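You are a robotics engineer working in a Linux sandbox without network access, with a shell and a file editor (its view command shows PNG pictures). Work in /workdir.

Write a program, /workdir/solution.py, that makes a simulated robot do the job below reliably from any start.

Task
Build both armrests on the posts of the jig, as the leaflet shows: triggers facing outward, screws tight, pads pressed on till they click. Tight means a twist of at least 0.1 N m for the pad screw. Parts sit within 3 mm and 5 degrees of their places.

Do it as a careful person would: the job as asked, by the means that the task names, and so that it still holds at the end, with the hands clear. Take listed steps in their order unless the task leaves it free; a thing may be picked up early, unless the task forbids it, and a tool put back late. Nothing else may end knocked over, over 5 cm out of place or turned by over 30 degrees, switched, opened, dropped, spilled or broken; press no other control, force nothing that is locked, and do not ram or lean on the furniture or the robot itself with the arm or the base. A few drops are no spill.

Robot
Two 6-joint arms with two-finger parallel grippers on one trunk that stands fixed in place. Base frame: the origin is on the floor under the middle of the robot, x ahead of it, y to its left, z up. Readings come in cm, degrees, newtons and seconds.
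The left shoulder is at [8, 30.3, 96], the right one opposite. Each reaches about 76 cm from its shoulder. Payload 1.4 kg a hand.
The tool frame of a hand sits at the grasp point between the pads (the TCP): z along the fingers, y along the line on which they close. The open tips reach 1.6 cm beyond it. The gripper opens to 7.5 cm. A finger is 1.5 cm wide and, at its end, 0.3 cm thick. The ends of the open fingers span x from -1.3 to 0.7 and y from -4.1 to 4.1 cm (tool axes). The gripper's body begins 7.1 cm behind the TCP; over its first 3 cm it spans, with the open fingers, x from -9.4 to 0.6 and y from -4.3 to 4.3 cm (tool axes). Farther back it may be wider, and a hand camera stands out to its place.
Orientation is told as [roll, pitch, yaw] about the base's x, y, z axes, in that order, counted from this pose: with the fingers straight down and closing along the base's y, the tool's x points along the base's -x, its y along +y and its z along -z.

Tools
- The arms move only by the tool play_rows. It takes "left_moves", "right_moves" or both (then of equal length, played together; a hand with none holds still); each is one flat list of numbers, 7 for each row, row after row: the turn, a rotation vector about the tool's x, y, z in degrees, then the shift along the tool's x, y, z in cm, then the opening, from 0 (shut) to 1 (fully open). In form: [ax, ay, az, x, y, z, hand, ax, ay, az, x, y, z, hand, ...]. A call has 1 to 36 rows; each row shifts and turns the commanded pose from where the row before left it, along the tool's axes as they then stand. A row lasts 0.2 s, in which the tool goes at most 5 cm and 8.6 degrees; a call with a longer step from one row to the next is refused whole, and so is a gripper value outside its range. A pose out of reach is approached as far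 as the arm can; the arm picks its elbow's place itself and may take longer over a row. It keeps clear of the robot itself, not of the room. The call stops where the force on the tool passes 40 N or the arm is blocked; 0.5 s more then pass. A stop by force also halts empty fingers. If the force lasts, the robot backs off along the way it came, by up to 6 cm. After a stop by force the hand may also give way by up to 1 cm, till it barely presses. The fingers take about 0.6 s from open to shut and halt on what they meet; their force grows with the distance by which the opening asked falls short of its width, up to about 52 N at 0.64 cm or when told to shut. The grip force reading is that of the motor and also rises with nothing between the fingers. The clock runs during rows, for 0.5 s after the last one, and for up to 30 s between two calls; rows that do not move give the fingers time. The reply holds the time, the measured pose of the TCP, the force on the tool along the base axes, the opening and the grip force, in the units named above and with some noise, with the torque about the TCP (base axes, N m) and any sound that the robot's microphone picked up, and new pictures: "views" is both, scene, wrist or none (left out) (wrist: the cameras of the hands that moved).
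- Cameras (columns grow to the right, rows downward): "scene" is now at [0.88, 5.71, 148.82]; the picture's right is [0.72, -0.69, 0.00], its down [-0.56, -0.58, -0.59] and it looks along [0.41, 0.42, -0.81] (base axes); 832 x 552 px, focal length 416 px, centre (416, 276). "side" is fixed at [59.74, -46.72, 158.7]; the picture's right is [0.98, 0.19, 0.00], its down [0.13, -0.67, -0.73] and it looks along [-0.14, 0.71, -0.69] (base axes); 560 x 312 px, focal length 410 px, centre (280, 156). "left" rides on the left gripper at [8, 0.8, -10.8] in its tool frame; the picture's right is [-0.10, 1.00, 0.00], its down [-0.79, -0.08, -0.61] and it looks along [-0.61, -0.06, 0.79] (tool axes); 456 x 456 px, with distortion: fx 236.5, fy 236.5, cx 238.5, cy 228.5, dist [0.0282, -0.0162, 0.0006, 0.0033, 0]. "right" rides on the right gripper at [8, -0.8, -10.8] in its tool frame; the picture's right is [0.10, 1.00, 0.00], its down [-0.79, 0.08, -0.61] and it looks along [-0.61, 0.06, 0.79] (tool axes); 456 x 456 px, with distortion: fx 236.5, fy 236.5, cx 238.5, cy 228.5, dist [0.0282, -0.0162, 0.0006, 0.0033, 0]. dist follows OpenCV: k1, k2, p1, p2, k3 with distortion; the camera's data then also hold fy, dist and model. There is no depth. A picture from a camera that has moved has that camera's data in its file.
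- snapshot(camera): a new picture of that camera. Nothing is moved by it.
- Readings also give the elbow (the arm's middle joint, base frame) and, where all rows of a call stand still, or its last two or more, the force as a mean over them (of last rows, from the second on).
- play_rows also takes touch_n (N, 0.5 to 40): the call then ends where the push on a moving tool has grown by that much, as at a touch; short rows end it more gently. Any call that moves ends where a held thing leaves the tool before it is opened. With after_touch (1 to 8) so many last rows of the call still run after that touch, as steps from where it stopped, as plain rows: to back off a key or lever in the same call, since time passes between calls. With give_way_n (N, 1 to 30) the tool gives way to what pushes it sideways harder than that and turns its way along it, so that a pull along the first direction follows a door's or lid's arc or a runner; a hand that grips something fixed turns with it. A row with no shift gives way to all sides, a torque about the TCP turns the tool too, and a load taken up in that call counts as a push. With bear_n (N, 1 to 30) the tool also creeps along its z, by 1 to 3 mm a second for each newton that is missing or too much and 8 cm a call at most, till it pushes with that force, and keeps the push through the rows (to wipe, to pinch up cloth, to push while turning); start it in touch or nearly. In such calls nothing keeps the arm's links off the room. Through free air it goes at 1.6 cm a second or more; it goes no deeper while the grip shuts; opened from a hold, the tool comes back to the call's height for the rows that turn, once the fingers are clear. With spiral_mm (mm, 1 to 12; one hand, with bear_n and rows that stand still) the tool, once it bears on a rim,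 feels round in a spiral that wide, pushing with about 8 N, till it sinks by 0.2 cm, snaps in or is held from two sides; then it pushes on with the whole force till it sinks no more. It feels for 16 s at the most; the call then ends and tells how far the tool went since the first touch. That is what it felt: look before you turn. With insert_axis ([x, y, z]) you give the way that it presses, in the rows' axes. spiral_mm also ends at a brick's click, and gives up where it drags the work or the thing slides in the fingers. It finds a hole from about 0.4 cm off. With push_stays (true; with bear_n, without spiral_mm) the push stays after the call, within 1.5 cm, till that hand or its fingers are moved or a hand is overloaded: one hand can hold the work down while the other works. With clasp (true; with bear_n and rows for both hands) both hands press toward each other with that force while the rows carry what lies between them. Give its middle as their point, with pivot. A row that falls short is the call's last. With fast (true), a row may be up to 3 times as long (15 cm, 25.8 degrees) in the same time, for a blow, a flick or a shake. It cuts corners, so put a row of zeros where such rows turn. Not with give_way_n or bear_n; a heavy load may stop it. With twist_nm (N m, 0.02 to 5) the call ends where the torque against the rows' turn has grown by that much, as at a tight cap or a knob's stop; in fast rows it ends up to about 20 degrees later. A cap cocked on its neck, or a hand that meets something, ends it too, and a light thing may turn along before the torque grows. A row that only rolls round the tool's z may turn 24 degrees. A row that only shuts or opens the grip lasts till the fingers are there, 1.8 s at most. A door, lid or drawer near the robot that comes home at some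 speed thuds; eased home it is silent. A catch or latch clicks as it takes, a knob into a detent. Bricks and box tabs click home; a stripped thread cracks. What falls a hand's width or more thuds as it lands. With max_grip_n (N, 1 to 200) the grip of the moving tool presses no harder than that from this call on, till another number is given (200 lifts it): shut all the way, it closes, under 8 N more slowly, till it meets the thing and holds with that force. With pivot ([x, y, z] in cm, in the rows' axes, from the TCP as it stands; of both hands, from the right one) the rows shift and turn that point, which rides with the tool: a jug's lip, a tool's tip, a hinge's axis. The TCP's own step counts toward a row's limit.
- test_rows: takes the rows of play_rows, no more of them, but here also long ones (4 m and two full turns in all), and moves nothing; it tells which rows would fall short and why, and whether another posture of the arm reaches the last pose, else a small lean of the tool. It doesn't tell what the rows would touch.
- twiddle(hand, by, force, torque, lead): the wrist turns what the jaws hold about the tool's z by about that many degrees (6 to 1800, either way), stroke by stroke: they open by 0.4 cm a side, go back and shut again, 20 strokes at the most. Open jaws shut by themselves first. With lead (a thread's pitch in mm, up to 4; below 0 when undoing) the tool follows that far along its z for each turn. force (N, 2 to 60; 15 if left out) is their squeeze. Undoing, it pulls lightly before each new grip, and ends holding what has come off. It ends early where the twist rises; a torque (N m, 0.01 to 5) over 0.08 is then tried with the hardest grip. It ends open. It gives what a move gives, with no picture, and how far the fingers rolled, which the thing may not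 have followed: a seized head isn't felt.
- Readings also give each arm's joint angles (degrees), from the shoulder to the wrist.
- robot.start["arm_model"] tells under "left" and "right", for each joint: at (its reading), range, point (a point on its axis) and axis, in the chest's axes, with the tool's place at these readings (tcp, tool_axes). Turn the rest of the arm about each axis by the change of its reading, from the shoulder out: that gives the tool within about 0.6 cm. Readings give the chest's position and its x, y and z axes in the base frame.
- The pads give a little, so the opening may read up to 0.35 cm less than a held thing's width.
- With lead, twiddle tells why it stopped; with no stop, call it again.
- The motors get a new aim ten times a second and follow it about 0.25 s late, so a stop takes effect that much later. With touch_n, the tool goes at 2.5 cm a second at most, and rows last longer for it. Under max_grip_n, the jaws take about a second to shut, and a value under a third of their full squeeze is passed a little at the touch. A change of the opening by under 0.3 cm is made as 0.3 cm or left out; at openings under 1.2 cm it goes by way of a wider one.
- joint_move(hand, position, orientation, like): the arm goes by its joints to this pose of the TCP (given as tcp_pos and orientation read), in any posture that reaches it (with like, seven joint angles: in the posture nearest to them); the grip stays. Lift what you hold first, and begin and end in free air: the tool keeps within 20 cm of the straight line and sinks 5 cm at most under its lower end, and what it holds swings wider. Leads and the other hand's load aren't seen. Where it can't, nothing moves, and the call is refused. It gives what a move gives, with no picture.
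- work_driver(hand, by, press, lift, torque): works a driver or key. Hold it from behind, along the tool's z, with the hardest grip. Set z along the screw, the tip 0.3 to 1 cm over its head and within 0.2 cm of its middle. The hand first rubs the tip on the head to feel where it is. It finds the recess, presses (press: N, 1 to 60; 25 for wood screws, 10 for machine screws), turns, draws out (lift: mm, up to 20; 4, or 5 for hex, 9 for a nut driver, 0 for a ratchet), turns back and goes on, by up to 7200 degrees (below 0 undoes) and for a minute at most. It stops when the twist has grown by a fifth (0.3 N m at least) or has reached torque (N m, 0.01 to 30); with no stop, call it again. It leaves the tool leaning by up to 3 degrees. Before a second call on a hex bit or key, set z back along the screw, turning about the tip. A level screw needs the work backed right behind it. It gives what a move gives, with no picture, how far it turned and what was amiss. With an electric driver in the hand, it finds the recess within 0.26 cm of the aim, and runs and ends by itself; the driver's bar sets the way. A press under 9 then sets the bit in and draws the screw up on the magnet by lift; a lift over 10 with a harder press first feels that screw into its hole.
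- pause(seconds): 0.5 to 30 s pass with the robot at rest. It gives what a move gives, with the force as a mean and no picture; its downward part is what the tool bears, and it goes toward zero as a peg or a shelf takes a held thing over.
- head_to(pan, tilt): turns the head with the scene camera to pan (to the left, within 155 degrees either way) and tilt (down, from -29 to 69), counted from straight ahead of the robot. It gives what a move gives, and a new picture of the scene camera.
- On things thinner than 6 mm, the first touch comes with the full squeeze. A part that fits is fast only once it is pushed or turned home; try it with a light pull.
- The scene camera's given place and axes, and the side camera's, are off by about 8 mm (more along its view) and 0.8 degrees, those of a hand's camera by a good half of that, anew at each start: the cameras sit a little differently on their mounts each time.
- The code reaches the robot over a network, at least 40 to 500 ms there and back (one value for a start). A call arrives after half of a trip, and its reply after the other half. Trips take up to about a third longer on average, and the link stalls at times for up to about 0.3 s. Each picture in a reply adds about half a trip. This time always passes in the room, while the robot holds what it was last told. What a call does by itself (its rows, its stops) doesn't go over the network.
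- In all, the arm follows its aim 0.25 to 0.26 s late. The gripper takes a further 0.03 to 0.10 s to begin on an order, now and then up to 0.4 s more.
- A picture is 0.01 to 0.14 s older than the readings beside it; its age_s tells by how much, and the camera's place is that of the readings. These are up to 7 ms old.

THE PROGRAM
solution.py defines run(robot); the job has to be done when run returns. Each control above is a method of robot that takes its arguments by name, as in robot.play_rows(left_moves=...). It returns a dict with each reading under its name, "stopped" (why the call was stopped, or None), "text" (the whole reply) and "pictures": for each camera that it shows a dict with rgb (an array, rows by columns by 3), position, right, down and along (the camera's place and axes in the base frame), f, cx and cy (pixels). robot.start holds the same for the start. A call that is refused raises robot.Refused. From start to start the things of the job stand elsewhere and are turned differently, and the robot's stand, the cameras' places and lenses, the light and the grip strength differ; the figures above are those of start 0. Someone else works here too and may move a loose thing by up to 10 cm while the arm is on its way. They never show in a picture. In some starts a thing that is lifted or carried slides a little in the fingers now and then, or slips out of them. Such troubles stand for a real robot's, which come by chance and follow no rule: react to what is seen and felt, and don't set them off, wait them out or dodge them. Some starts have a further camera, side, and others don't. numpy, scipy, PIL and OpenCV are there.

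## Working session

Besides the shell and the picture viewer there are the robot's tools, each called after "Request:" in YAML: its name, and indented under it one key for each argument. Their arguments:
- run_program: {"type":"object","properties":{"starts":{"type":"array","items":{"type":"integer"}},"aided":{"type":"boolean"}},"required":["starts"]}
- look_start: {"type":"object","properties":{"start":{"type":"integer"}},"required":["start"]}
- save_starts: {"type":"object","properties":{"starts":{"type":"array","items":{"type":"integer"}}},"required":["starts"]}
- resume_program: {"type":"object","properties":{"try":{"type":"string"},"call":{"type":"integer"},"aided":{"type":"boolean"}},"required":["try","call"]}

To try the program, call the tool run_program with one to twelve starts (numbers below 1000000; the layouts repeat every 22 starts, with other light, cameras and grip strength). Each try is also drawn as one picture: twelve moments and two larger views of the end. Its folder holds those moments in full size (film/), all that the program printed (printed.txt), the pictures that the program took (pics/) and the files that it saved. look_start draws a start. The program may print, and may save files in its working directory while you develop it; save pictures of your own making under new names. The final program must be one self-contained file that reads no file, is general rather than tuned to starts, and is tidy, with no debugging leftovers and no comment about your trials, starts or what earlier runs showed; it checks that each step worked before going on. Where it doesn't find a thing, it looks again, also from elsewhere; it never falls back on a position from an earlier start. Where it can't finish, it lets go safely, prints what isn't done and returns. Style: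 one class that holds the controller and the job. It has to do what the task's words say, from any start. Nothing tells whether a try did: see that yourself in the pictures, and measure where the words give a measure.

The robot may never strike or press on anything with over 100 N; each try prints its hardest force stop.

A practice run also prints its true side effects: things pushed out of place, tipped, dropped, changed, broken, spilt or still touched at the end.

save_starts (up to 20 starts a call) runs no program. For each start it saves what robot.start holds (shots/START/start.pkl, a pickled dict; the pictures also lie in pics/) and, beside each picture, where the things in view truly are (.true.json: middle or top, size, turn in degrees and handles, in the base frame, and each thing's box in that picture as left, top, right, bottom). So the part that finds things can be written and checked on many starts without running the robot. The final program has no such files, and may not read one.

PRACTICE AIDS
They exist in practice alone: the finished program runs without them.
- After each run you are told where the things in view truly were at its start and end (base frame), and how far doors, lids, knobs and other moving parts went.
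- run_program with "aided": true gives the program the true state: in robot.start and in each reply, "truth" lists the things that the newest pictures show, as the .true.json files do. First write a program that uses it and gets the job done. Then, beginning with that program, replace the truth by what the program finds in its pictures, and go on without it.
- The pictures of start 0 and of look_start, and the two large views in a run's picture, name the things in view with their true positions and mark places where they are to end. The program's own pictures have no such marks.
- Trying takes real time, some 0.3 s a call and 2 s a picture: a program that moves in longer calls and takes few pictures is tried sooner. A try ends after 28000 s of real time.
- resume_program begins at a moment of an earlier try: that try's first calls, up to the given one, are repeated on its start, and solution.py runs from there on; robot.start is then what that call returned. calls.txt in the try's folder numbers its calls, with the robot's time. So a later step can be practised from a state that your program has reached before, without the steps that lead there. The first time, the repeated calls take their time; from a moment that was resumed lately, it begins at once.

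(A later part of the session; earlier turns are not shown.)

Request:
run_program:
  starts: [14]
  aided: true

```text
start 14: the program ran to its end; ended at 117 s after 58 calls; force stops 0; side effects: none; picture: runs/006_start14/film.png
truly, at the start (base frame, cm): arm column middle [54.2, 31.7, 78.2], turned -125.0 degrees; height trigger middle [42.3, 20.0, 74.8], turned -30.0 degrees; trigger spring middle [31.6, 13.2, 74.9], turned 105.0 degrees; pad plate middle [57.7, 21.4, 74.5], turned -102.0 degrees; arm column middle [57.4, -16.2, 78.2], turned 69.0 degrees; height trigger middle [43.8, -16.8, 74.8], turned 89.0 degrees; trigger spring middle [41.7, -26.1, 74.9], turned -49.0 degrees; pad plate middle [54.7, -25.4, 74.5], turned -86.0 degrees; pad screw middle [66.5, 13.4, 74.4], turned -91.0 degrees; pad screw middle [43.6, 14.0, 74.4], turned 78.0 degrees; arm pad middle [55.8, 49.9, 75.4], turned -115.0 degrees; pad screw middle [38.6, -12.0, 74.4], turned -152.0 degrees; arm pad middle [40.0, -36.8, 75.4], turned 82.0 degrees; short gas lift middle [36.6, 76.5, 84.1], turned -90.0 degrees; edge strip middle [54.1, -44.0, 74.4], turned -90.0 degrees; back slat middle [55.6, -49.0, 75.4], turned 0.0 degrees
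truly, at the end (base frame, cm): arm column middle [54.2, 31.7, 78.2], turned -125.0 degrees; height trigger middle [42.3, 20.0, 74.8], turned -30.0 degrees; trigger spring middle [31.6, 13.2, 74.9], turned 105.0 degrees; pad plate middle [57.7, 21.4, 74.5], turned -102.0 degrees; arm column middle [57.4, -16.2, 78.2], turned 69.0 degrees; height trigger middle [43.8, -16.8, 74.8], turned 89.0 degrees; trigger spring middle [41.7, -26.1, 74.9], turned -49.0 degrees; pad plate middle [54.7, -25.4, 74.5], turned -86.0 degrees; arm pad middle [55.8, 49.9, 75.4], turned -115.0 degrees; pad screw middle [53.2, -26.9, 75.1], turned 69.0 degrees; pad screw middle [38.6, -12.0, 74.4], turned -152.0 degrees; arm pad middle [40.0, -36.8, 75.4], turned 82.0 degrees; short gas lift middle [36.6, 76.5, 84.1], turned -90.0 degrees; edge strip middle [54.1, -44.0, 74.4], turned -90.0 degrees; back slat middle [55.6, -49.0, 75.4], turned 0.0 degrees; back slat middle [55.6, -54.0, 75.4], turned 0.0 degrees
truly, parts that move: way bar (green end pushed in: it drives in; red: o slides from -5 (shut) to 5 (open) mm: 5 at the start, 5 to 5 on the way, 5 at the end; electric cross screwdriver shaft turns from 0 (shut) to 360 (open) degrees: 0 at the start, 0 to 0 on the way, 0 at the end
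 89.76] err [-0.15  0.01 -0.48] [-0.8  0.5  0.6] dq [ 0.2  0.8 -0.8  0.8  0.4 -0.6] F [5.4, 0.7, 1.1] op 7.5 0.1 t 83.2 None
right goq [47.37 -2.93 91.49] err [-0.02  0.12  0.43] [ 0.9 -0.3  0.6] dq [-0.1 -1.   0.8 -0.6 -0.7 -0.5] F [-5.0, -3.9, -1.6] op 7.5 0.0 t 85.1 None
right goq [46.43 -5.87 91.21] err [ 0.01 -0.06 -0.56] [-0.5  1.   0.4] dq [-0.2  0.9 -0.3  0.3 -0.5 -0.4] F [1.2, 1.0, -0.2] op 7.5 0.1 t 86.9 None
right goq [51.8  -7.04 91.87] err [-0.01 -0.05  0.35] [-0.3 -1.2  0.4] dq [ 0.1 -1.5  1.7 -1.2  0.5 -0.5] F [-6.0, -2.0, -0.5] op 7.5 0.1 t 89.3 None
right goq [48.6  -2.56 93.43] err [-0.07  0.14 -0.39] [0.2 0.7 0.4] dq [-0.   0.7 -0.3  0.2 -0.6 -0.2] F [5.3, 3.6, 2.9] op 7.5 0.0 t 91.0 None
right goq [51.84 -6.69 89.15] err [-0.1   0.18 -0.56] [-0.2  1.   0.7] dq [ 0.1  1.1 -0.9  0.8 -0.5 -0.3] F [6.0, 2.8, -0.7] op 7.5 0.0 t 92.4 None
right goq [46.52 -7.35 89.94] err [ 0.13 -0.03 -0.27] [-0.   0.5  0.4] dq [-0.3  0.7 -0.6  0.3 -0.6 -0.5] F [3.4, 1.7, -0.4] op 7.5 0.0 t 93.8 None
right goq [ 49.69 -14.38  91.83] err [ 0.12 -0.07  0.54] [-0.7 -1.   0.3] dq [ 0.1 -0.7 -0.4  0.4  0.6 -0.5] F [-1.6, 0.5, 1.2] op 7.5 0.2 t 96.0 None
right goq [ 48.37 -13.15  91.53] err [-0.16 -0.11  0.25] [ 0.5 -0.5  0.2] dq [-0.3 -0.8  0.9 -0.6 -0.4 -0.3] F [-5.5, -1.1, -1.6] op 7.5 0.0 t 97.7 None
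right goq [45.65 -5.92 93.04] err [-0.06  0.07 -0.38] [-0.   0.7  0.5] dq [-0.1  0.7 -0.2  0.2 -0.5 -0.3] F [4.1, 1.6, 1.4] op 7.5 0.0 t 99.3 None
right goq [ 54.03 -12.74  91.23] err [-0.13  0.01  0.18] [-0.7 -0.9  0.6] dq [ 0.2 -0.7  0.6 -0.2  0.9 -0.5] F [-6.8, 0.9, -0.7] op 7.5 0.0 t 102.5 None
right goq [49.33 -1.43 91.21] err [-0.24 -0.01 -0.73] [-0.3  1.1  0.2] dq [-0.   0.7  0.   0.3 -0.5 -0. ] F [3.8, 3.5, 0.8] op 7.5 0.0 t 105.4 None
right goq [ 53.77 -10.03  92.55] err [0.08 0.04 0.25] [-0.5 -0.9  0.6] dq [ 0.2 -0.3 -0.2 -0.1  0.7 -0.4] F [2.0, 0.4, 0.4] op 7.5 0.1 t 107.7 None
right goq [53.44 -9.1  91.1 ] err [ 0.17  0.07 -0.12] [0.3 0.2 0.4] dq [-0.2  0.8 -1.   0.5 -0.5 -0.4] F [5.1, 0.6, 1.3] op 7.5 0.0 t 109.1 None
right goq [54.   -8.68 91.66] err [ 0.08 -0.04  0.38] [ 0.6 -0.6  0.3] dq [-0.2 -0.7  0.7 -0.6 -0.4 -0.5] F [-6.7, -3.1, -1.4] op 7.5 0.1 t 110.8 None
right goq [ 38. -20. 100.] err [ 0.07  0.   -0.34] [ 0.1  0.7 -0.5] dq [-0.2  0.7  0.   0.  -0.3  0.3] F [5.4, 1.4, 2.6] op 7.5 0.0 t 114.4 None
right goq [ 25. -48.  99.] err [ 0.04  0.03 -0.26] [-0.2  0.8  0.4] dq [ 0.6  0.4  0.2 -0.2  0.7  0.2] F [2.0, -1.5, 1.7] op 7.5 0.1 t 116.8 None
```

```bash
cd /workdir; R=$(ls -d runs/*start14|tail -1); echo $R; head -12 $R/printed.txt | cut -c1-230; python3 sheet.py v/a.png 4 1 $(ls $R/pics/*_left.png | tail -n +2 | awk 'NR%2==0')
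```

```text
runs/006_start14
right jm [ 25. -48.  99.] err [-0.26  0.21  0.02] [-0.2  0.5  0.8] dq [ 0.4 -0.5  0.6  0.2  0.5 -0.4] F [-1.6, 2.6, -2.1] op 7.5 0.0 t 1.0 None
left jm [25. 48. 99.] err [-0.26 -0.3   0.04] [-0.1  0.6 -0.8] dq [ 0.4 -0.5  0.6  0.4  0.3 -0.4] F [-2.0, -2.0, -2.0] op 7.5 0.0 t 2.0 None
{'stopped': None, 'text': 'every row is in reach', 'every row is in reach': '', 'truth': [{'name': 'arm column', 'centre': [54.2, 31.7, 78.2], 'size': [3.8, 9.6, 8.4], 'yaw': -125.0, 'tilt': 0, 'foot_top_z': [74.0, 82.4]}, {'name'
left goq [ 38.  20. 100.] err [-0.28  0.06  0.03] [-0.3 -0.3 -0.2] dq [-0.1 -1.   1.2 -0.6 -0.3 -0.3] F [-4.4, 1.1, -2.3] op 7.5 0.0 t 5.8 None
left goq [48.36  1.65 91.62] err [0.04 0.12 0.57] [-1.1 -0.3  0.2] dq [-0.3 -1.2  0.6 -0.3 -0.5  0.2] F [0.7, -0.9, 0.7] op 7.5 0.0 t 10.2 None
left goq [47.86 10.4  90.64] err [-0.05 -0.03 -0.37] [ 0.9  0.4 -0.4] dq [ 0.2  0.8 -0.5  0.8  0.5 -0.5] F [2.6, -1.0, -0.8] op 7.5 0.0 t 12.3 None
left goq [51.2   5.31 92.12] err [-0.18  0.18  0.22] [-0.6 -0.3 -0.3] dq [-0.2 -1.3  1.7 -1.1 -0.5 -0.4] F [-3.9, 3.7, -2.1] op 7.5 0.0 t 13.9 None
left goq [53.89 11.21 92.67] err [0.   0.04 0.34] [ 0.2 -0.9 -0.3] dq [ 0.1 -0.8  0.7 -0.5  0.4 -0.4] F [-5.8, 2.1, -0.8] op 7.5 0.1 t 16.0 None
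left goq [49.46  2.57 89.27] err [-0.03 -0.07  0.41] [-0.7 -0.1 -0.3] dq [-0.  -0.7  0.4 -0.2 -0.5 -0.3] F [-5.0, 4.7, -1.8] op 7.5 0.1 t 18.4 None
left goq [48.72  0.68 93.32] err [-0.04 -0.02 -0.7 ] [ 0.6  1.2 -0.3] dq [-0.1  1.  -0.7  0.8 -0.5 -0.4] F [3.4, -3.2, -0.4] op 7.5 0.1 t 20.0 None
left goq [50.27  6.73 91.83] err [-0.08 -0.03 -0.41] [ 1.   0.4 -0.6] dq [ 0.3  0.7 -0.4  0.6  0.4 -0.6] F [5.5, -3.5, 0.3] op 7.5 0.1 t 22.1 None
left goq [46.8   2.95 90.92] err [ 0.1  -0.1   0.81] [-0.9 -0.5 -0.5] dq [-0.2 -1.1  0.1 -0.1 -0.6 -0.5] F [0.2, -0.4, 3.1] op 7.5 0.0 t 23.7 None
```

View /workdir/v/a.png

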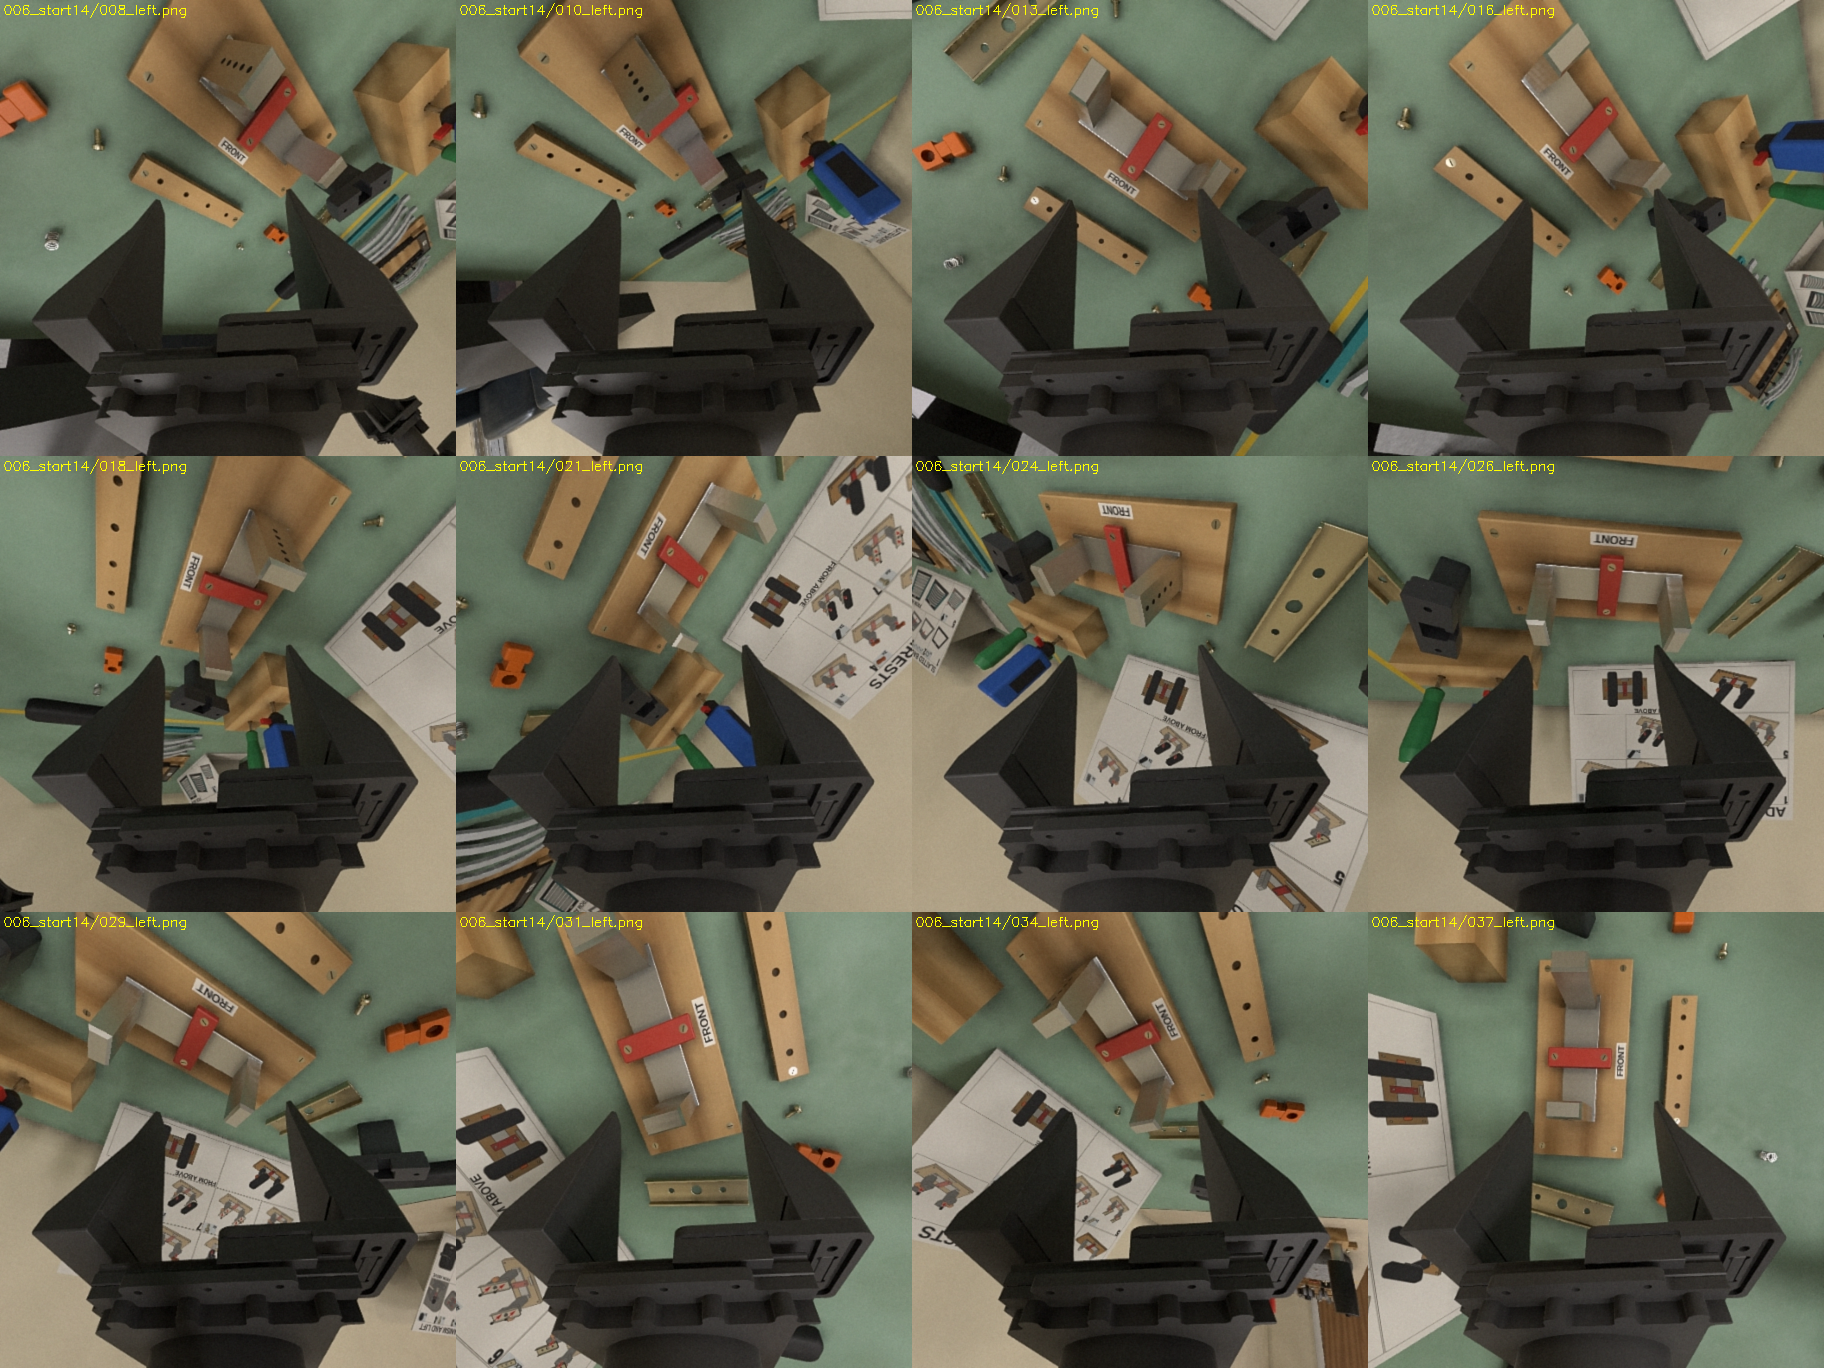

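```bash
cd /workdir; cat > vis0.py <<'E'
import numpy as np,cv2,pickle
from kin import *
np.set_printoptions(precision=2,suppress=True,linewidth=170)
class Cam:
    def __init__(s,d):
        s.rgb=d['rgb']; s.p=np.array(d['position'],float)
        u,_,vt=np.linalg.svd(np.array([d['right'],d['down'],d['along']]).T); s.R=u@vt
        s.f=np.array([d['f'],d.get('fy',d['f'])]); s.c=np.array([d['cx'],d['cy']]); s.k=np.array(d.get('dist',np.zeros(5)))
    def proj(s,P):
        X=(np.asarray(P,float)-s.p)@s.R; z=np.maximum(X[...,2],1e-3); x=X[...,0]/z;y=X[...,1]/z
        r=np.minimum(x*x+y*y,2.5);k=s.k;g=1+r*(k[0]+r*(k[1]+r*k[4]))
        return np.stack([x*g+2*k[2]*x*y+k[3]*(r+2*x*x),y*g+k[2]*(r+2*y*y)+2*k[3]*x*y],-1)*s.f+s.c
    def ray(s,uv):
        m=(np.asarray(uv,float)-s.c)/s.f; x=m[...,0].copy();y=m[...,1].copy();k=s.k
        for _ in range(5):
            r=x*x+y*y;g=1+r*(k[0]+r*(k[1]+r*k[4]))
            x,y=(m[...,0]-2*k[2]*x*y-k[3]*(r+2*x*x))/g,(m[...,1]-k[2]*(r+2*y*y)-2*k[3]*x*y)/g
        return np.stack([x,y,np.ones_like(x)],-1)@s.R.T
    def hit(s,uv,z):
        v=s.ray(uv); return s.p+v*((z-s.p[2])/v[...,2])[...,None]
def ortho(c,x0,x1,y0,y1,z,res=30,grid=1,gam=1):
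    xs=np.arange(x1,x0,-1/res);ys=np.arange(y1,y0,-1/res)
    P=np.stack([*np.meshgrid(xs,ys,indexing='ij'),np.full((len(xs),len(ys)),z)],-1)
    uv=c.proj(P).astype(np.float32)
    im=cv2.remap(c.rgb,uv[...,0],uv[...,1],cv2.INTER_CUBIC)[...,::-1].copy()
    im=(255*(im/255.)**gam).astype(np.uint8)
    if grid:
        for x in np.arange(np.ceil(x0),x1,grid):
            r=int((x1-x)*res); cv2.putText(im,f'{x:.0f}',(0,r+4),0,.35,(0,255,255),1)
            for y in np.arange(np.ceil(y0),y1,grid): cv2.circle(im,(int((y1-y)*res),r),1,(255,255,0),-1)
        for y in np.arange(np.ceil(y0),y1,grid): cv2.putText(im,f'{y:.0f}',(int((y1-y)*res)-6,10),0,.35,(0,255,255),1)
    return im
def loadlog(r): return pickle.load(open(f'runs/{r}/log.pkl','rb'))
def pics(L,cam): return [(i,l[2]['pictures'][cam]) for i,l in enumerate(L) if cam in l[2].get('pictures',{})]
E
python3 - <<'E'
from vis0 import *
L=loadlog('006_start14')
P=pics(L,'left')
c=Cam(P[-1][1]); print(c.p)
a=ortho(c,40,62,-13,16,75.5)
c=Cam(pics(L,'scene')[-1][1])
b=ortho(c,40,62,-13,16,75.5)
cv2.imwrite('v/a.png',np.hstack([a,b]))
E
```

```text
[ 50.6   10.42 106.6 ]
```

View /workdir/v/a.png

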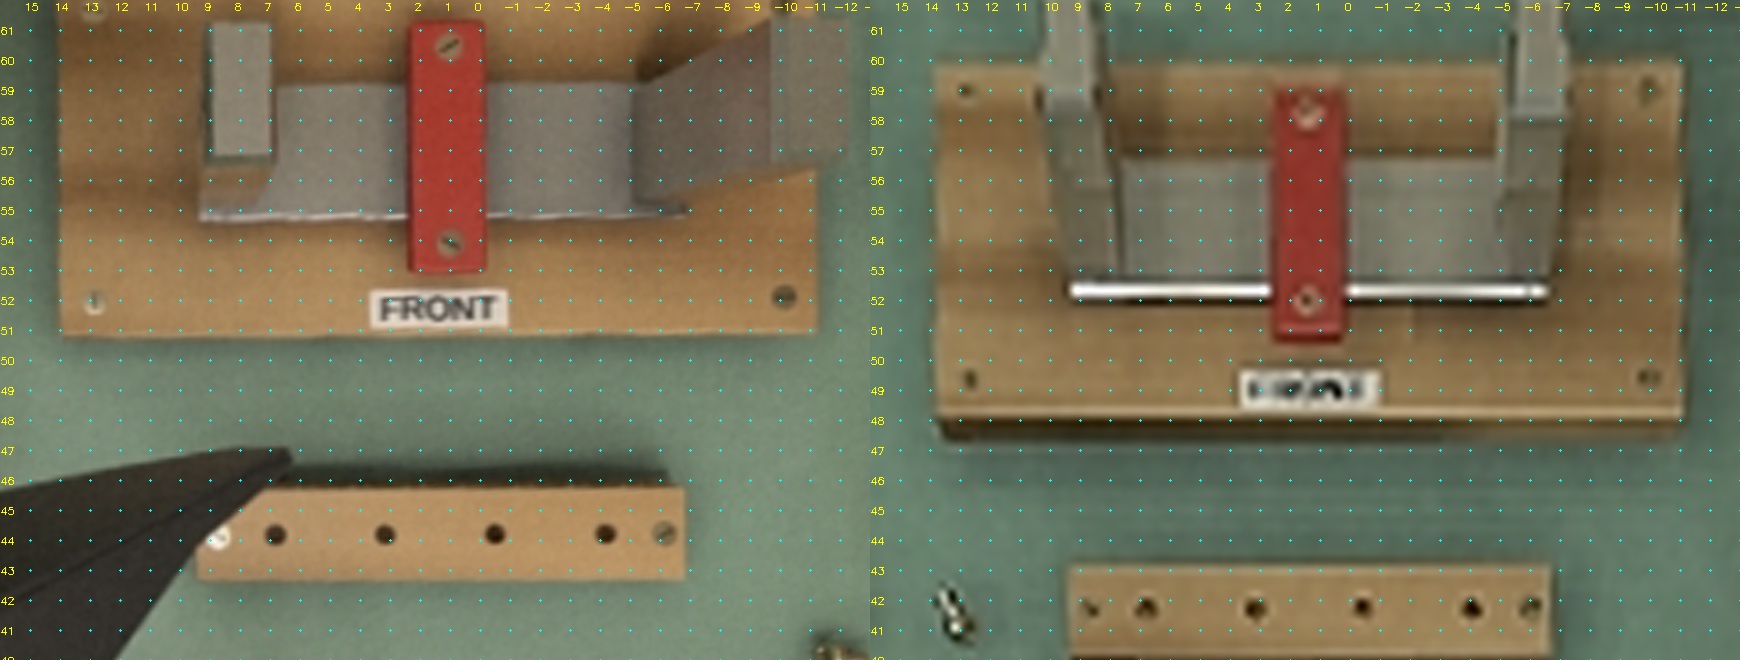

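```bash
cd /workdir; cat >> vis0.py <<'E'
def crop(rgb,uv,half=60,sc=5,gam=1):
    M=np.array([[sc,0,(half-uv[0])*sc],[0,sc,(half-uv[1])*sc]],float)
    im=cv2.warpAffine(rgb,M,(int(2*half*sc),int(2*half*sc)),flags=cv2.INTER_CUBIC)[...,::-1].copy()
    return (255*(im/255.)**gam).astype(np.uint8)
def tile(ims,cols,out='v/a.png',labels=None):
    h=max(i.shape[0] for i in ims); w=max(i.shape[1] for i in ims)
    S=np.zeros((h*((len(ims)+cols-1)//cols),w*cols,3),np.uint8)
    for k,i in enumerate(ims):
        r,c=divmod(k,cols); S[r*h:r*h+i.shape[0],c*w:c*w+i.shape[1]]=i
        if labels: cv2.putText(S,str(labels[k]),(c*w+3,r*h+14),0,0.45,(0,255,255),1)
    cv2.imwrite(out,S)
E
python3 - <<'E'
from vis0 import *
R='runs/006_start14/pics/'
ld=lambda n:cv2.imread(R+n+'.png')[...,::-1]
tile([crop(ld('008_left'),(255,90),75,4,.8),crop(ld('024_left'),(205,115),75,4,.8),crop(ld('029_left'),(160,130),75,4,.8)],3)
E
```

```text
(no output)
```

View /workdir/v/a.png

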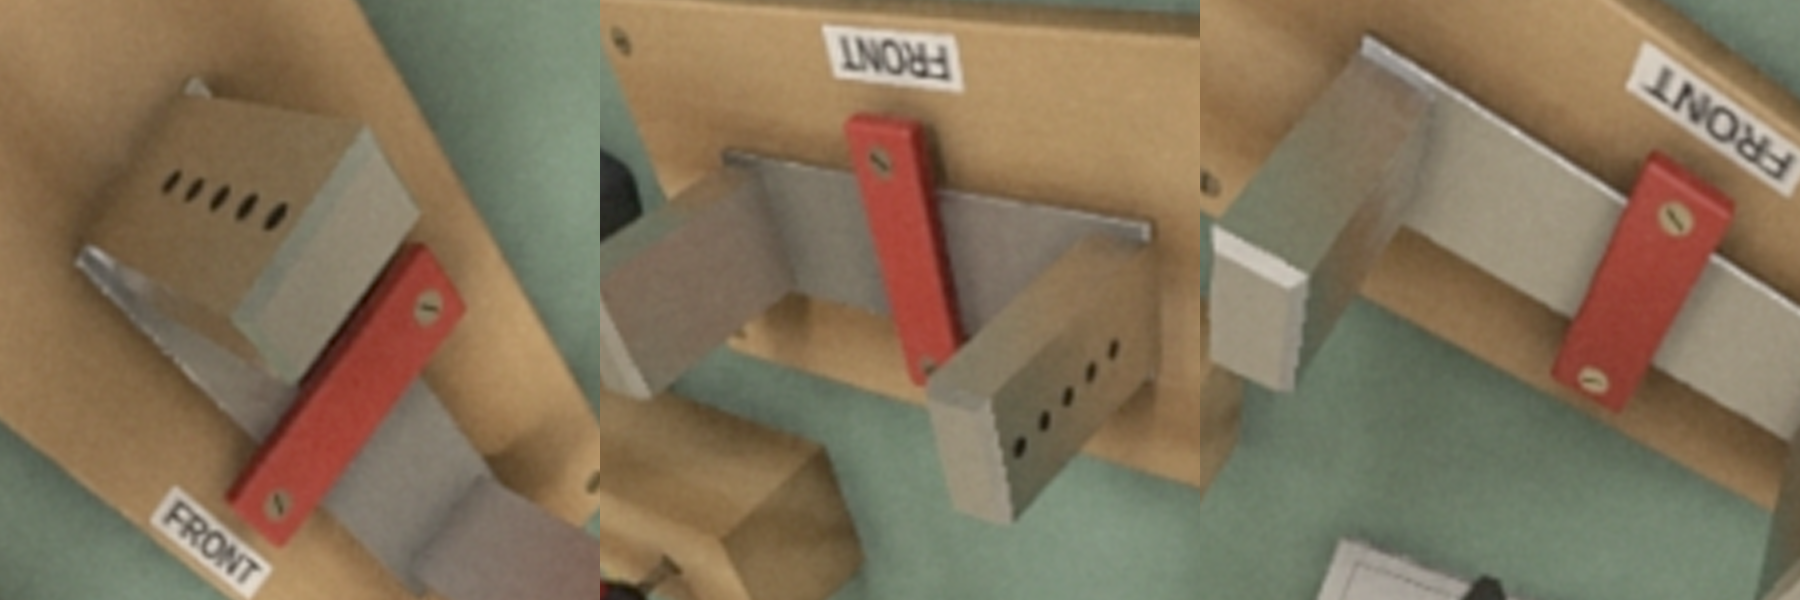

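```bash
cd /workdir; cat > trk0.py <<'E'
from vis0 import *
import copy
class Model:
    def __init__(s): s.P=[];s.T=[];s.K=[];s.B=[]
    def seg(s,a,b,n=None,k=0,trim=.12):
        a=np.array(a,float);b=np.array(b,float)
        for t in (np.arange(n)+.5)/n: s.P.append(a+(b-a)*(trim/2+t*(1-trim)));s.T.append((b-a)/np.linalg.norm(b-a));s.K.append(k)
    def rect(s,x0,x1,y0,y1,z,nx,ny,k=0):
        s.seg([x0,y0,z],[x1,y0,z],nx,k);s.seg([x0,y1,z],[x1,y1,z],nx,k);s.seg([x0,y0,z],[x0,y1,z],ny,k);s.seg([x1,y0,z],[x1,y1,z],ny,k)
    def box(s,x0,x1,y0,y1,z0,z1,nx,ny,nz=0,k=0,foot=True):
        s.B.append([[x0,y0,z0],[x1,y1,z1]])
        s.rect(x0,x1,y0,y1,z1,nx,ny,k)
        if foot:s.rect(x0,x1,y0,y1,z0,nx,ny,k+100)
        if nz:
            for x in(x0,x1):
                for y in(y0,y1): s.seg([x,y,z0],[x,y,z1],nz,k+200)
    def circ(s,c,r,n=8,k=0,u=(1,0,0),v=(0,1,0)):
        u=np.array(u);v=np.array(v)
        for a in np.arange(n)*2*np.pi/n: s.P.append(np.array(c)+r*(u*np.cos(a)+v*np.sin(a)));s.T.append(-u*np.sin(a)+v*np.cos(a));s.K.append(k)
    def done(s):
        s.P,s.T,s.K,s.B=map(np.array,(s.P,s.T,s.K,s.B));return s
def visible(P,eye,B,eps=.04):
    d=(eye-P)[:,None,:]; d=np.where(abs(d)<1e-9,1e-9,d)
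    a=(B[None,:,0]+eps-P[:,None])/d;b=(B[None,:,1]-eps-P[:,None])/d
    t0=np.minimum(a,b).max(2);t1=np.maximum(a,b).min(2)
    return ~((t1>np.maximum(t0,0))&(t0<1)).any(1)
def feat(rgb):
    L=np.log(cv2.GaussianBlur(rgb.astype(np.float32),(0,0),.6)+20)
    m=L.mean(2,keepdims=True); return (L-m)*3+m*.8
def search(F,uv,n,rad,mask=None):
    t=np.stack([-n[:,1],n[:,0]],1); s=np.arange(-rad-1,rad+1.01,.5)
    pr=0
    for o in(-1,0,1):
        g=(uv[:,None]+n[:,None]*s[None,:,None]+o*t[:,None]).astype(np.float32)
        pr=pr+cv2.remap(F,g[...,0],g[...,1],cv2.INTER_LINEAR,borderMode=cv2.BORDER_REPLICATE)/3
    G=np.linalg.norm(pr[:,2:]-pr[:,:-2],axis=2);s=s[1:-1]
    pk=(G[:,1:-1]>=G[:,:-2])&(G[:,1:-1]>=G[:,2:])
    sc=np.where(pk,np.minimum(G[:,1:-1],.25+.2*G[:,1:-1])*np.exp(-.5*(s[1:-1]/(rad*.6))**2),0)
    j=sc.argmax(1)+1;i=np.arange(len(j));a,b,c=G[i,j-1],G[i,j],G[i,j+1]
    off=s[j]+.5*np.clip((a-c)/(2*(a-2*b+c)-1e-9),-.5,.5)
    return off,np.where(sc.max(1)>0,b,0)
def moved(c,x,about):
    c2=copy.copy(c);R=Rot.from_rotvec(x[3:]).as_matrix()
    c2.R=R@c.R;c2.p=about+R@(c.p-about)+x[:3];return c2
def measure(c,F,mask,M,rad):
    uv=c.proj(M.P);t=c.proj(M.P+.05*M.T)-uv;ln=np.linalg.norm(t,axis=1);t/=ln[:,None]+1e-9;n=np.stack([t[:,1],-t[:,0]],1)
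    H,W=mask.shape;ok=(uv.min(1)>3)&(uv[:,0]<W-4)&(uv[:,1]<H-4)&(((M.P-c.p)@c.R)[:,2]>2)
    ok[ok]&=~mask[uv[ok,1].astype(int),uv[ok,0].astype(int)]
    ok&=visible(M.P,c.p,M.B)
    i=np.nonzero(ok)[0]
    if len(i)==0: return i,uv[i],n[i],np.zeros(0)
    off,st=search(F,uv[i],n[i],rad);g=st>.03
    return i[g],(uv[i]+n[i]*off[:,None])[g],n[i][g],np.minimum(st[g]/.15,1)
def track(c,F,mask,M,rads=(14,10,7,5,3,2,2),about=np.zeros(3)):
    for rad in rads:
        i,m,n,w=measure(c,F,mask,M,rad)
        if len(i)<10:return c,9,0
        for it in range(4):
            f=lambda cc:((cc.proj(M.P[i])-m)*n).sum(1)
            r=f(c);J=np.stack([(f(moved(c,e*1e-4,about))-r)/1e-4 for e in np.eye(6)],1)
            ww=w/(1+(r/(rad*.25))**2)
            c=moved(c,-np.linalg.solve(J.T@(J*ww[:,None])+np.diag([.3]*3+[100]*3),J.T@(ww*r)),about)
    return c,np.median(abs(r)),len(i)
def draw(c,M,sc=2,gam=.8,col=(255,255,0)):
    im=(255*(cv2.resize(c.rgb,None,fx=sc,fy=sc,interpolation=cv2.INTER_CUBIC)[...,::-1]/255.)**gam).astype(np.uint8).copy()
    ok=visible(M.P,c.p,M.B)&(((M.P-c.p)@c.R)[:,2]>2)
    for u in (c.proj(M.P[ok])+.5)*sc-.5: cv2.circle(im,tuple(int(x) for x in np.round(u*16)),12,col,-1,cv2.LINE_AA,4)
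    return im
E
cat > ba1.py <<'E'
from trk0 import *
from scipy.optimize import least_squares
import scipy.sparse as sp
G0=dict(bx=6,by=12.5,bz=1.5,rx=4,ry=1.2,rz=2.7,sx=2.1,sy=8,sz=2.1,px=1.7,p0=6.3,p1=7.8,pz=9.5,tx=-12.3,tw=1.5,ty=8,tz=1.5,hy=1.8,hr=.3,lx0=-5.5,lx1=-4.3,ly=2.2,hz0=4,hz1=8,cx=4.8,cy=11.3,cr=.35,rs=3.1,ch=.2,ox=0.,oy=0.)
def jig(g):
    M=Model();G=type('G',(),g)
    M.box(-G.bx,G.bx,-G.by,G.by,0,G.bz,20,40,k=1)
    M.box(-G.rx,G.rx,-G.ry,G.ry,G.bz,G.rz,16,5,k=2,foot=False)
    M.B.append([[-G.sx,-G.sy,G.bz],[G.sx,G.sy,G.sz]])
    M.seg([G.sx,-G.sy,G.sz],[G.sx,G.sy,G.sz],24,3);M.seg([-G.sx,-G.sy,G.sz],[-G.sx,G.sy,G.sz],24,3)
    for s in(1,-1):
        a,b=sorted((s*G.p0,s*G.p1))
        M.B.append([[-G.px,a,G.sz],[G.px,b,G.pz-G.ch]])
        for x in(-G.px,G.px):
            for y in(a,b):M.seg([x,y,G.sz],[x,y,G.pz-G.ch],12,4)
        M.rect(-G.px+G.ch,G.px-G.ch,a+G.ch,b-G.ch,G.pz,6,3,5)
        for z in np.linspace(G.hz0,G.hz1,5): M.circ([0,s*G.p1,z],.2,4,6,v=(0,0,1))
        for x in(-G.cx,G.cx): M.circ([x,s*G.cy,G.bz],G.cr,6,7)
        M.circ([s*G.rs,0,G.rz],G.cr,6,8)
    M.box(G.tx-G.tw,G.tx+G.tw,G.oy-G.ty,G.oy+G.ty,0,G.tz,5,28,k=9)
    for y in(-3,-1,1,3):M.circ([G.tx,G.oy+y*G.hy,G.tz],G.hr,8,10)
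    M.rect(G.lx0,G.lx1,-G.ly,G.ly,G.bz,2,8,11)
    return M.done()
def redfix(c,M):
    im=c.rgb.astype(float)
    m=((im[...,0]>2.2*im[...,1])&(im[...,0]>70)&(im[...,1]<1.5*im[...,2])).astype(np.uint8)
    n,l,st,ce=cv2.connectedComponentsWithStats(m)
    if n<2:return c
    k=1+st[1:,4].argmax();v=c.ray(ce[k]);w=np.array([0,0,2.5])-c.p
    c=copy.copy(c);c.R=Rot.align_vectors([w/np.linalg.norm(w)],[v/np.linalg.norm(v)])[0].as_matrix()@c.R;return c
if __name__=='__main__':
    L=loadlog('006_start14');J0=np.array([54.1,1.1,74]);V=[]
    g=dict(G0);M=jig(g)
    for h in('left','right'):
        P=pics(L,h)[1:]
        mask=cv2.dilate((np.percentile([p['rgb'].max(2) for i,p in P],85,axis=0)<80).astype(np.uint8),np.ones((11,11)))>0
        for i,p in P:
            c=Cam(p);c.p=c.p-J0;F=feat(c.rgb)
            c1,e,n=track(redfix(c,M),F,mask,M);V.append(dict(h=h,i=i,c0=c,c=c1,F=F,mask=mask,e=e))
    print([round(v['e'],2) for v in V])
    keys=[k for k in g if k not in('by','ox')]
    for rad in(5,4,3,3,2,2):
        M=jig(g)
        for v in V: v['c'],v['e'],n=track(v['c'],v['F'],v['mask'],M,(rad+2,rad,rad))
        U=[v for v in V if v['e']<np.median([v['e'] for v in V])*1.6]
        ms=[measure(v['c'],v['F'],v['mask'],M,rad) for v in U]
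        for it in range(4):
            M=jig(g);Ms=[jig({**g,k:g[k]+1e-4}) for k in keys]
            H=np.eye(len(keys))*5;b=np.zeros(len(keys));st=[]
            for v,(i,m,n,w) in zip(U,ms):
                f=lambda cc,MM:((cc.proj(MM.P[i])-m)*n).sum(1)
                r=f(v['c'],M);Jc=np.stack([(f(moved(v['c'],e*1e-4,np.zeros(3)),M)-r)/1e-4 for e in np.eye(6)],1);Jg=np.stack([(f(v['c'],m_)-r)/1e-4 for m_ in Ms],1)
                ww=(w/(1+(r/(rad*.25))**2))[:,None];A=np.linalg.inv(Jc.T@(Jc*ww));B=Jc.T@(Jg*ww);a=Jc.T@(ww[:,0]*r)
                H+=Jg.T@(Jg*ww)-B.T@A@B;b+=Jg.T@(ww[:,0]*r)-B.T@A@a;st.append((A,B,a))
            dg=-np.linalg.solve(H,b)
            for k,d in zip(keys,dg):g[k]+=d
            for v,(A,B,a) in zip(U,st):v['c']=moved(v['c'],-A@(a+B@dg),np.zeros(3))
        print(rad,len(U),np.median([v['e'] for v in V]))
    print({k:round(float(x),2) for k,x in g.items()});print([round(float(v['e']),2) for v in V])
    pickle.dump((g,[{k:v[k] for k in('h','i','c0','c','e')} for v in V]),open('ba1.pkl','wb'))
    M=jig(g);tile([draw(V[k]['c'],M)[:600] for k in(0,12,16,30)],2)
E
time python3 ba1.py
```

```text
[np.float64(0.41), np.float64(0.49), np.float64(0.56), np.float64(0.44), np.float64(0.36), np.float64(0.41), np.float64(0.6), np.float64(0.42), np.float64(0.55), np.float64(0.52), np.float64(0.48), np.float64(0.36), np.float64(0.57), np.float64(0.48), np.float64(0.64), np.float64(0.52), np.float64(0.48), np.float64(0.44), np.float64(0.41), np.float64(0.47), np.float64(0.5), np.float64(0.75), np.float64(0.44), np.float64(0.47), np.float64(0.39), np.float64(0.41), np.float64(0.68), np.float64(0.36), np.float64(0.39), np.float64(0.39), np.float64(0.54), np.float64(0.4), np.float64(0.81), np.float64(0.8), np.float64(0.74), np.float64(0.43), np.float64(0.58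), np.float64(0.61), np.float64(0.46), np.float64(0.87), np.float64(0.45), np.float64(0.41), np.float64(0.39), np.float64(0.41), np.float64(0.5), np.float64(0.44), np.float64(0.47), np.float64(0.42)]
5 46 0.5887342456957922
4 46 0.21597714655968364
3 46 0.18785180062166412
3 45 0.18203537271028802
2 45 0.18054984986434197
2 45 0.17713770410136148
{'bx': 6.03, 'by': 12.5, 'bz': 1.19, 'rx': 4.01, 'ry': 1.2, 'rz': 2.42, 'sx': 2.25, 'sy': 7.9, 'sz': 1.67, 'px': 1.79, 'p0': 6.1, 'p1': 7.91, 'pz': 9.26, 'tx': -12.5, 'tw': 1.53, 'ty': 8.04, 'tz': 1.3, 'hy': 1.8, 'hr': 0.28, 'lx0': -5.7, 'lx1': -4.41, 'ly': 2.3, 'hz0': 3.72, 'hz1': 8.14, 'cx': 4.82, 'cy': 11.32, 'cr': 0.39, 'rs': 3.11, 'ch': 0.18, 'ox': 0.0, 'oy': 0.0}
[0.11, 0.18, 0.16, 0.23, 0.16, 0.12, 0.19, 0.17, 0.21, 0.22, 0.18, 0.16, 0.16, 0.18, 0.19, 0.15, 0.14, 0.15, 0.17, 0.17, 0.17, 0.18, 0.25, 0.18, 0.17, 0.17, 0.2, 0.22, 0.15, 0.15, 0.23, 0.2, 0.69, 0.76, 0.23, 0.25, 0.2, 0.19, 0.22, 0.3, 0.16, 0.19, 0.22, 0.21, 0.17, 0.15, 0.17, 0.17]
real	0m12.573s
user	0m12.252s
sys	0m0.352s
```

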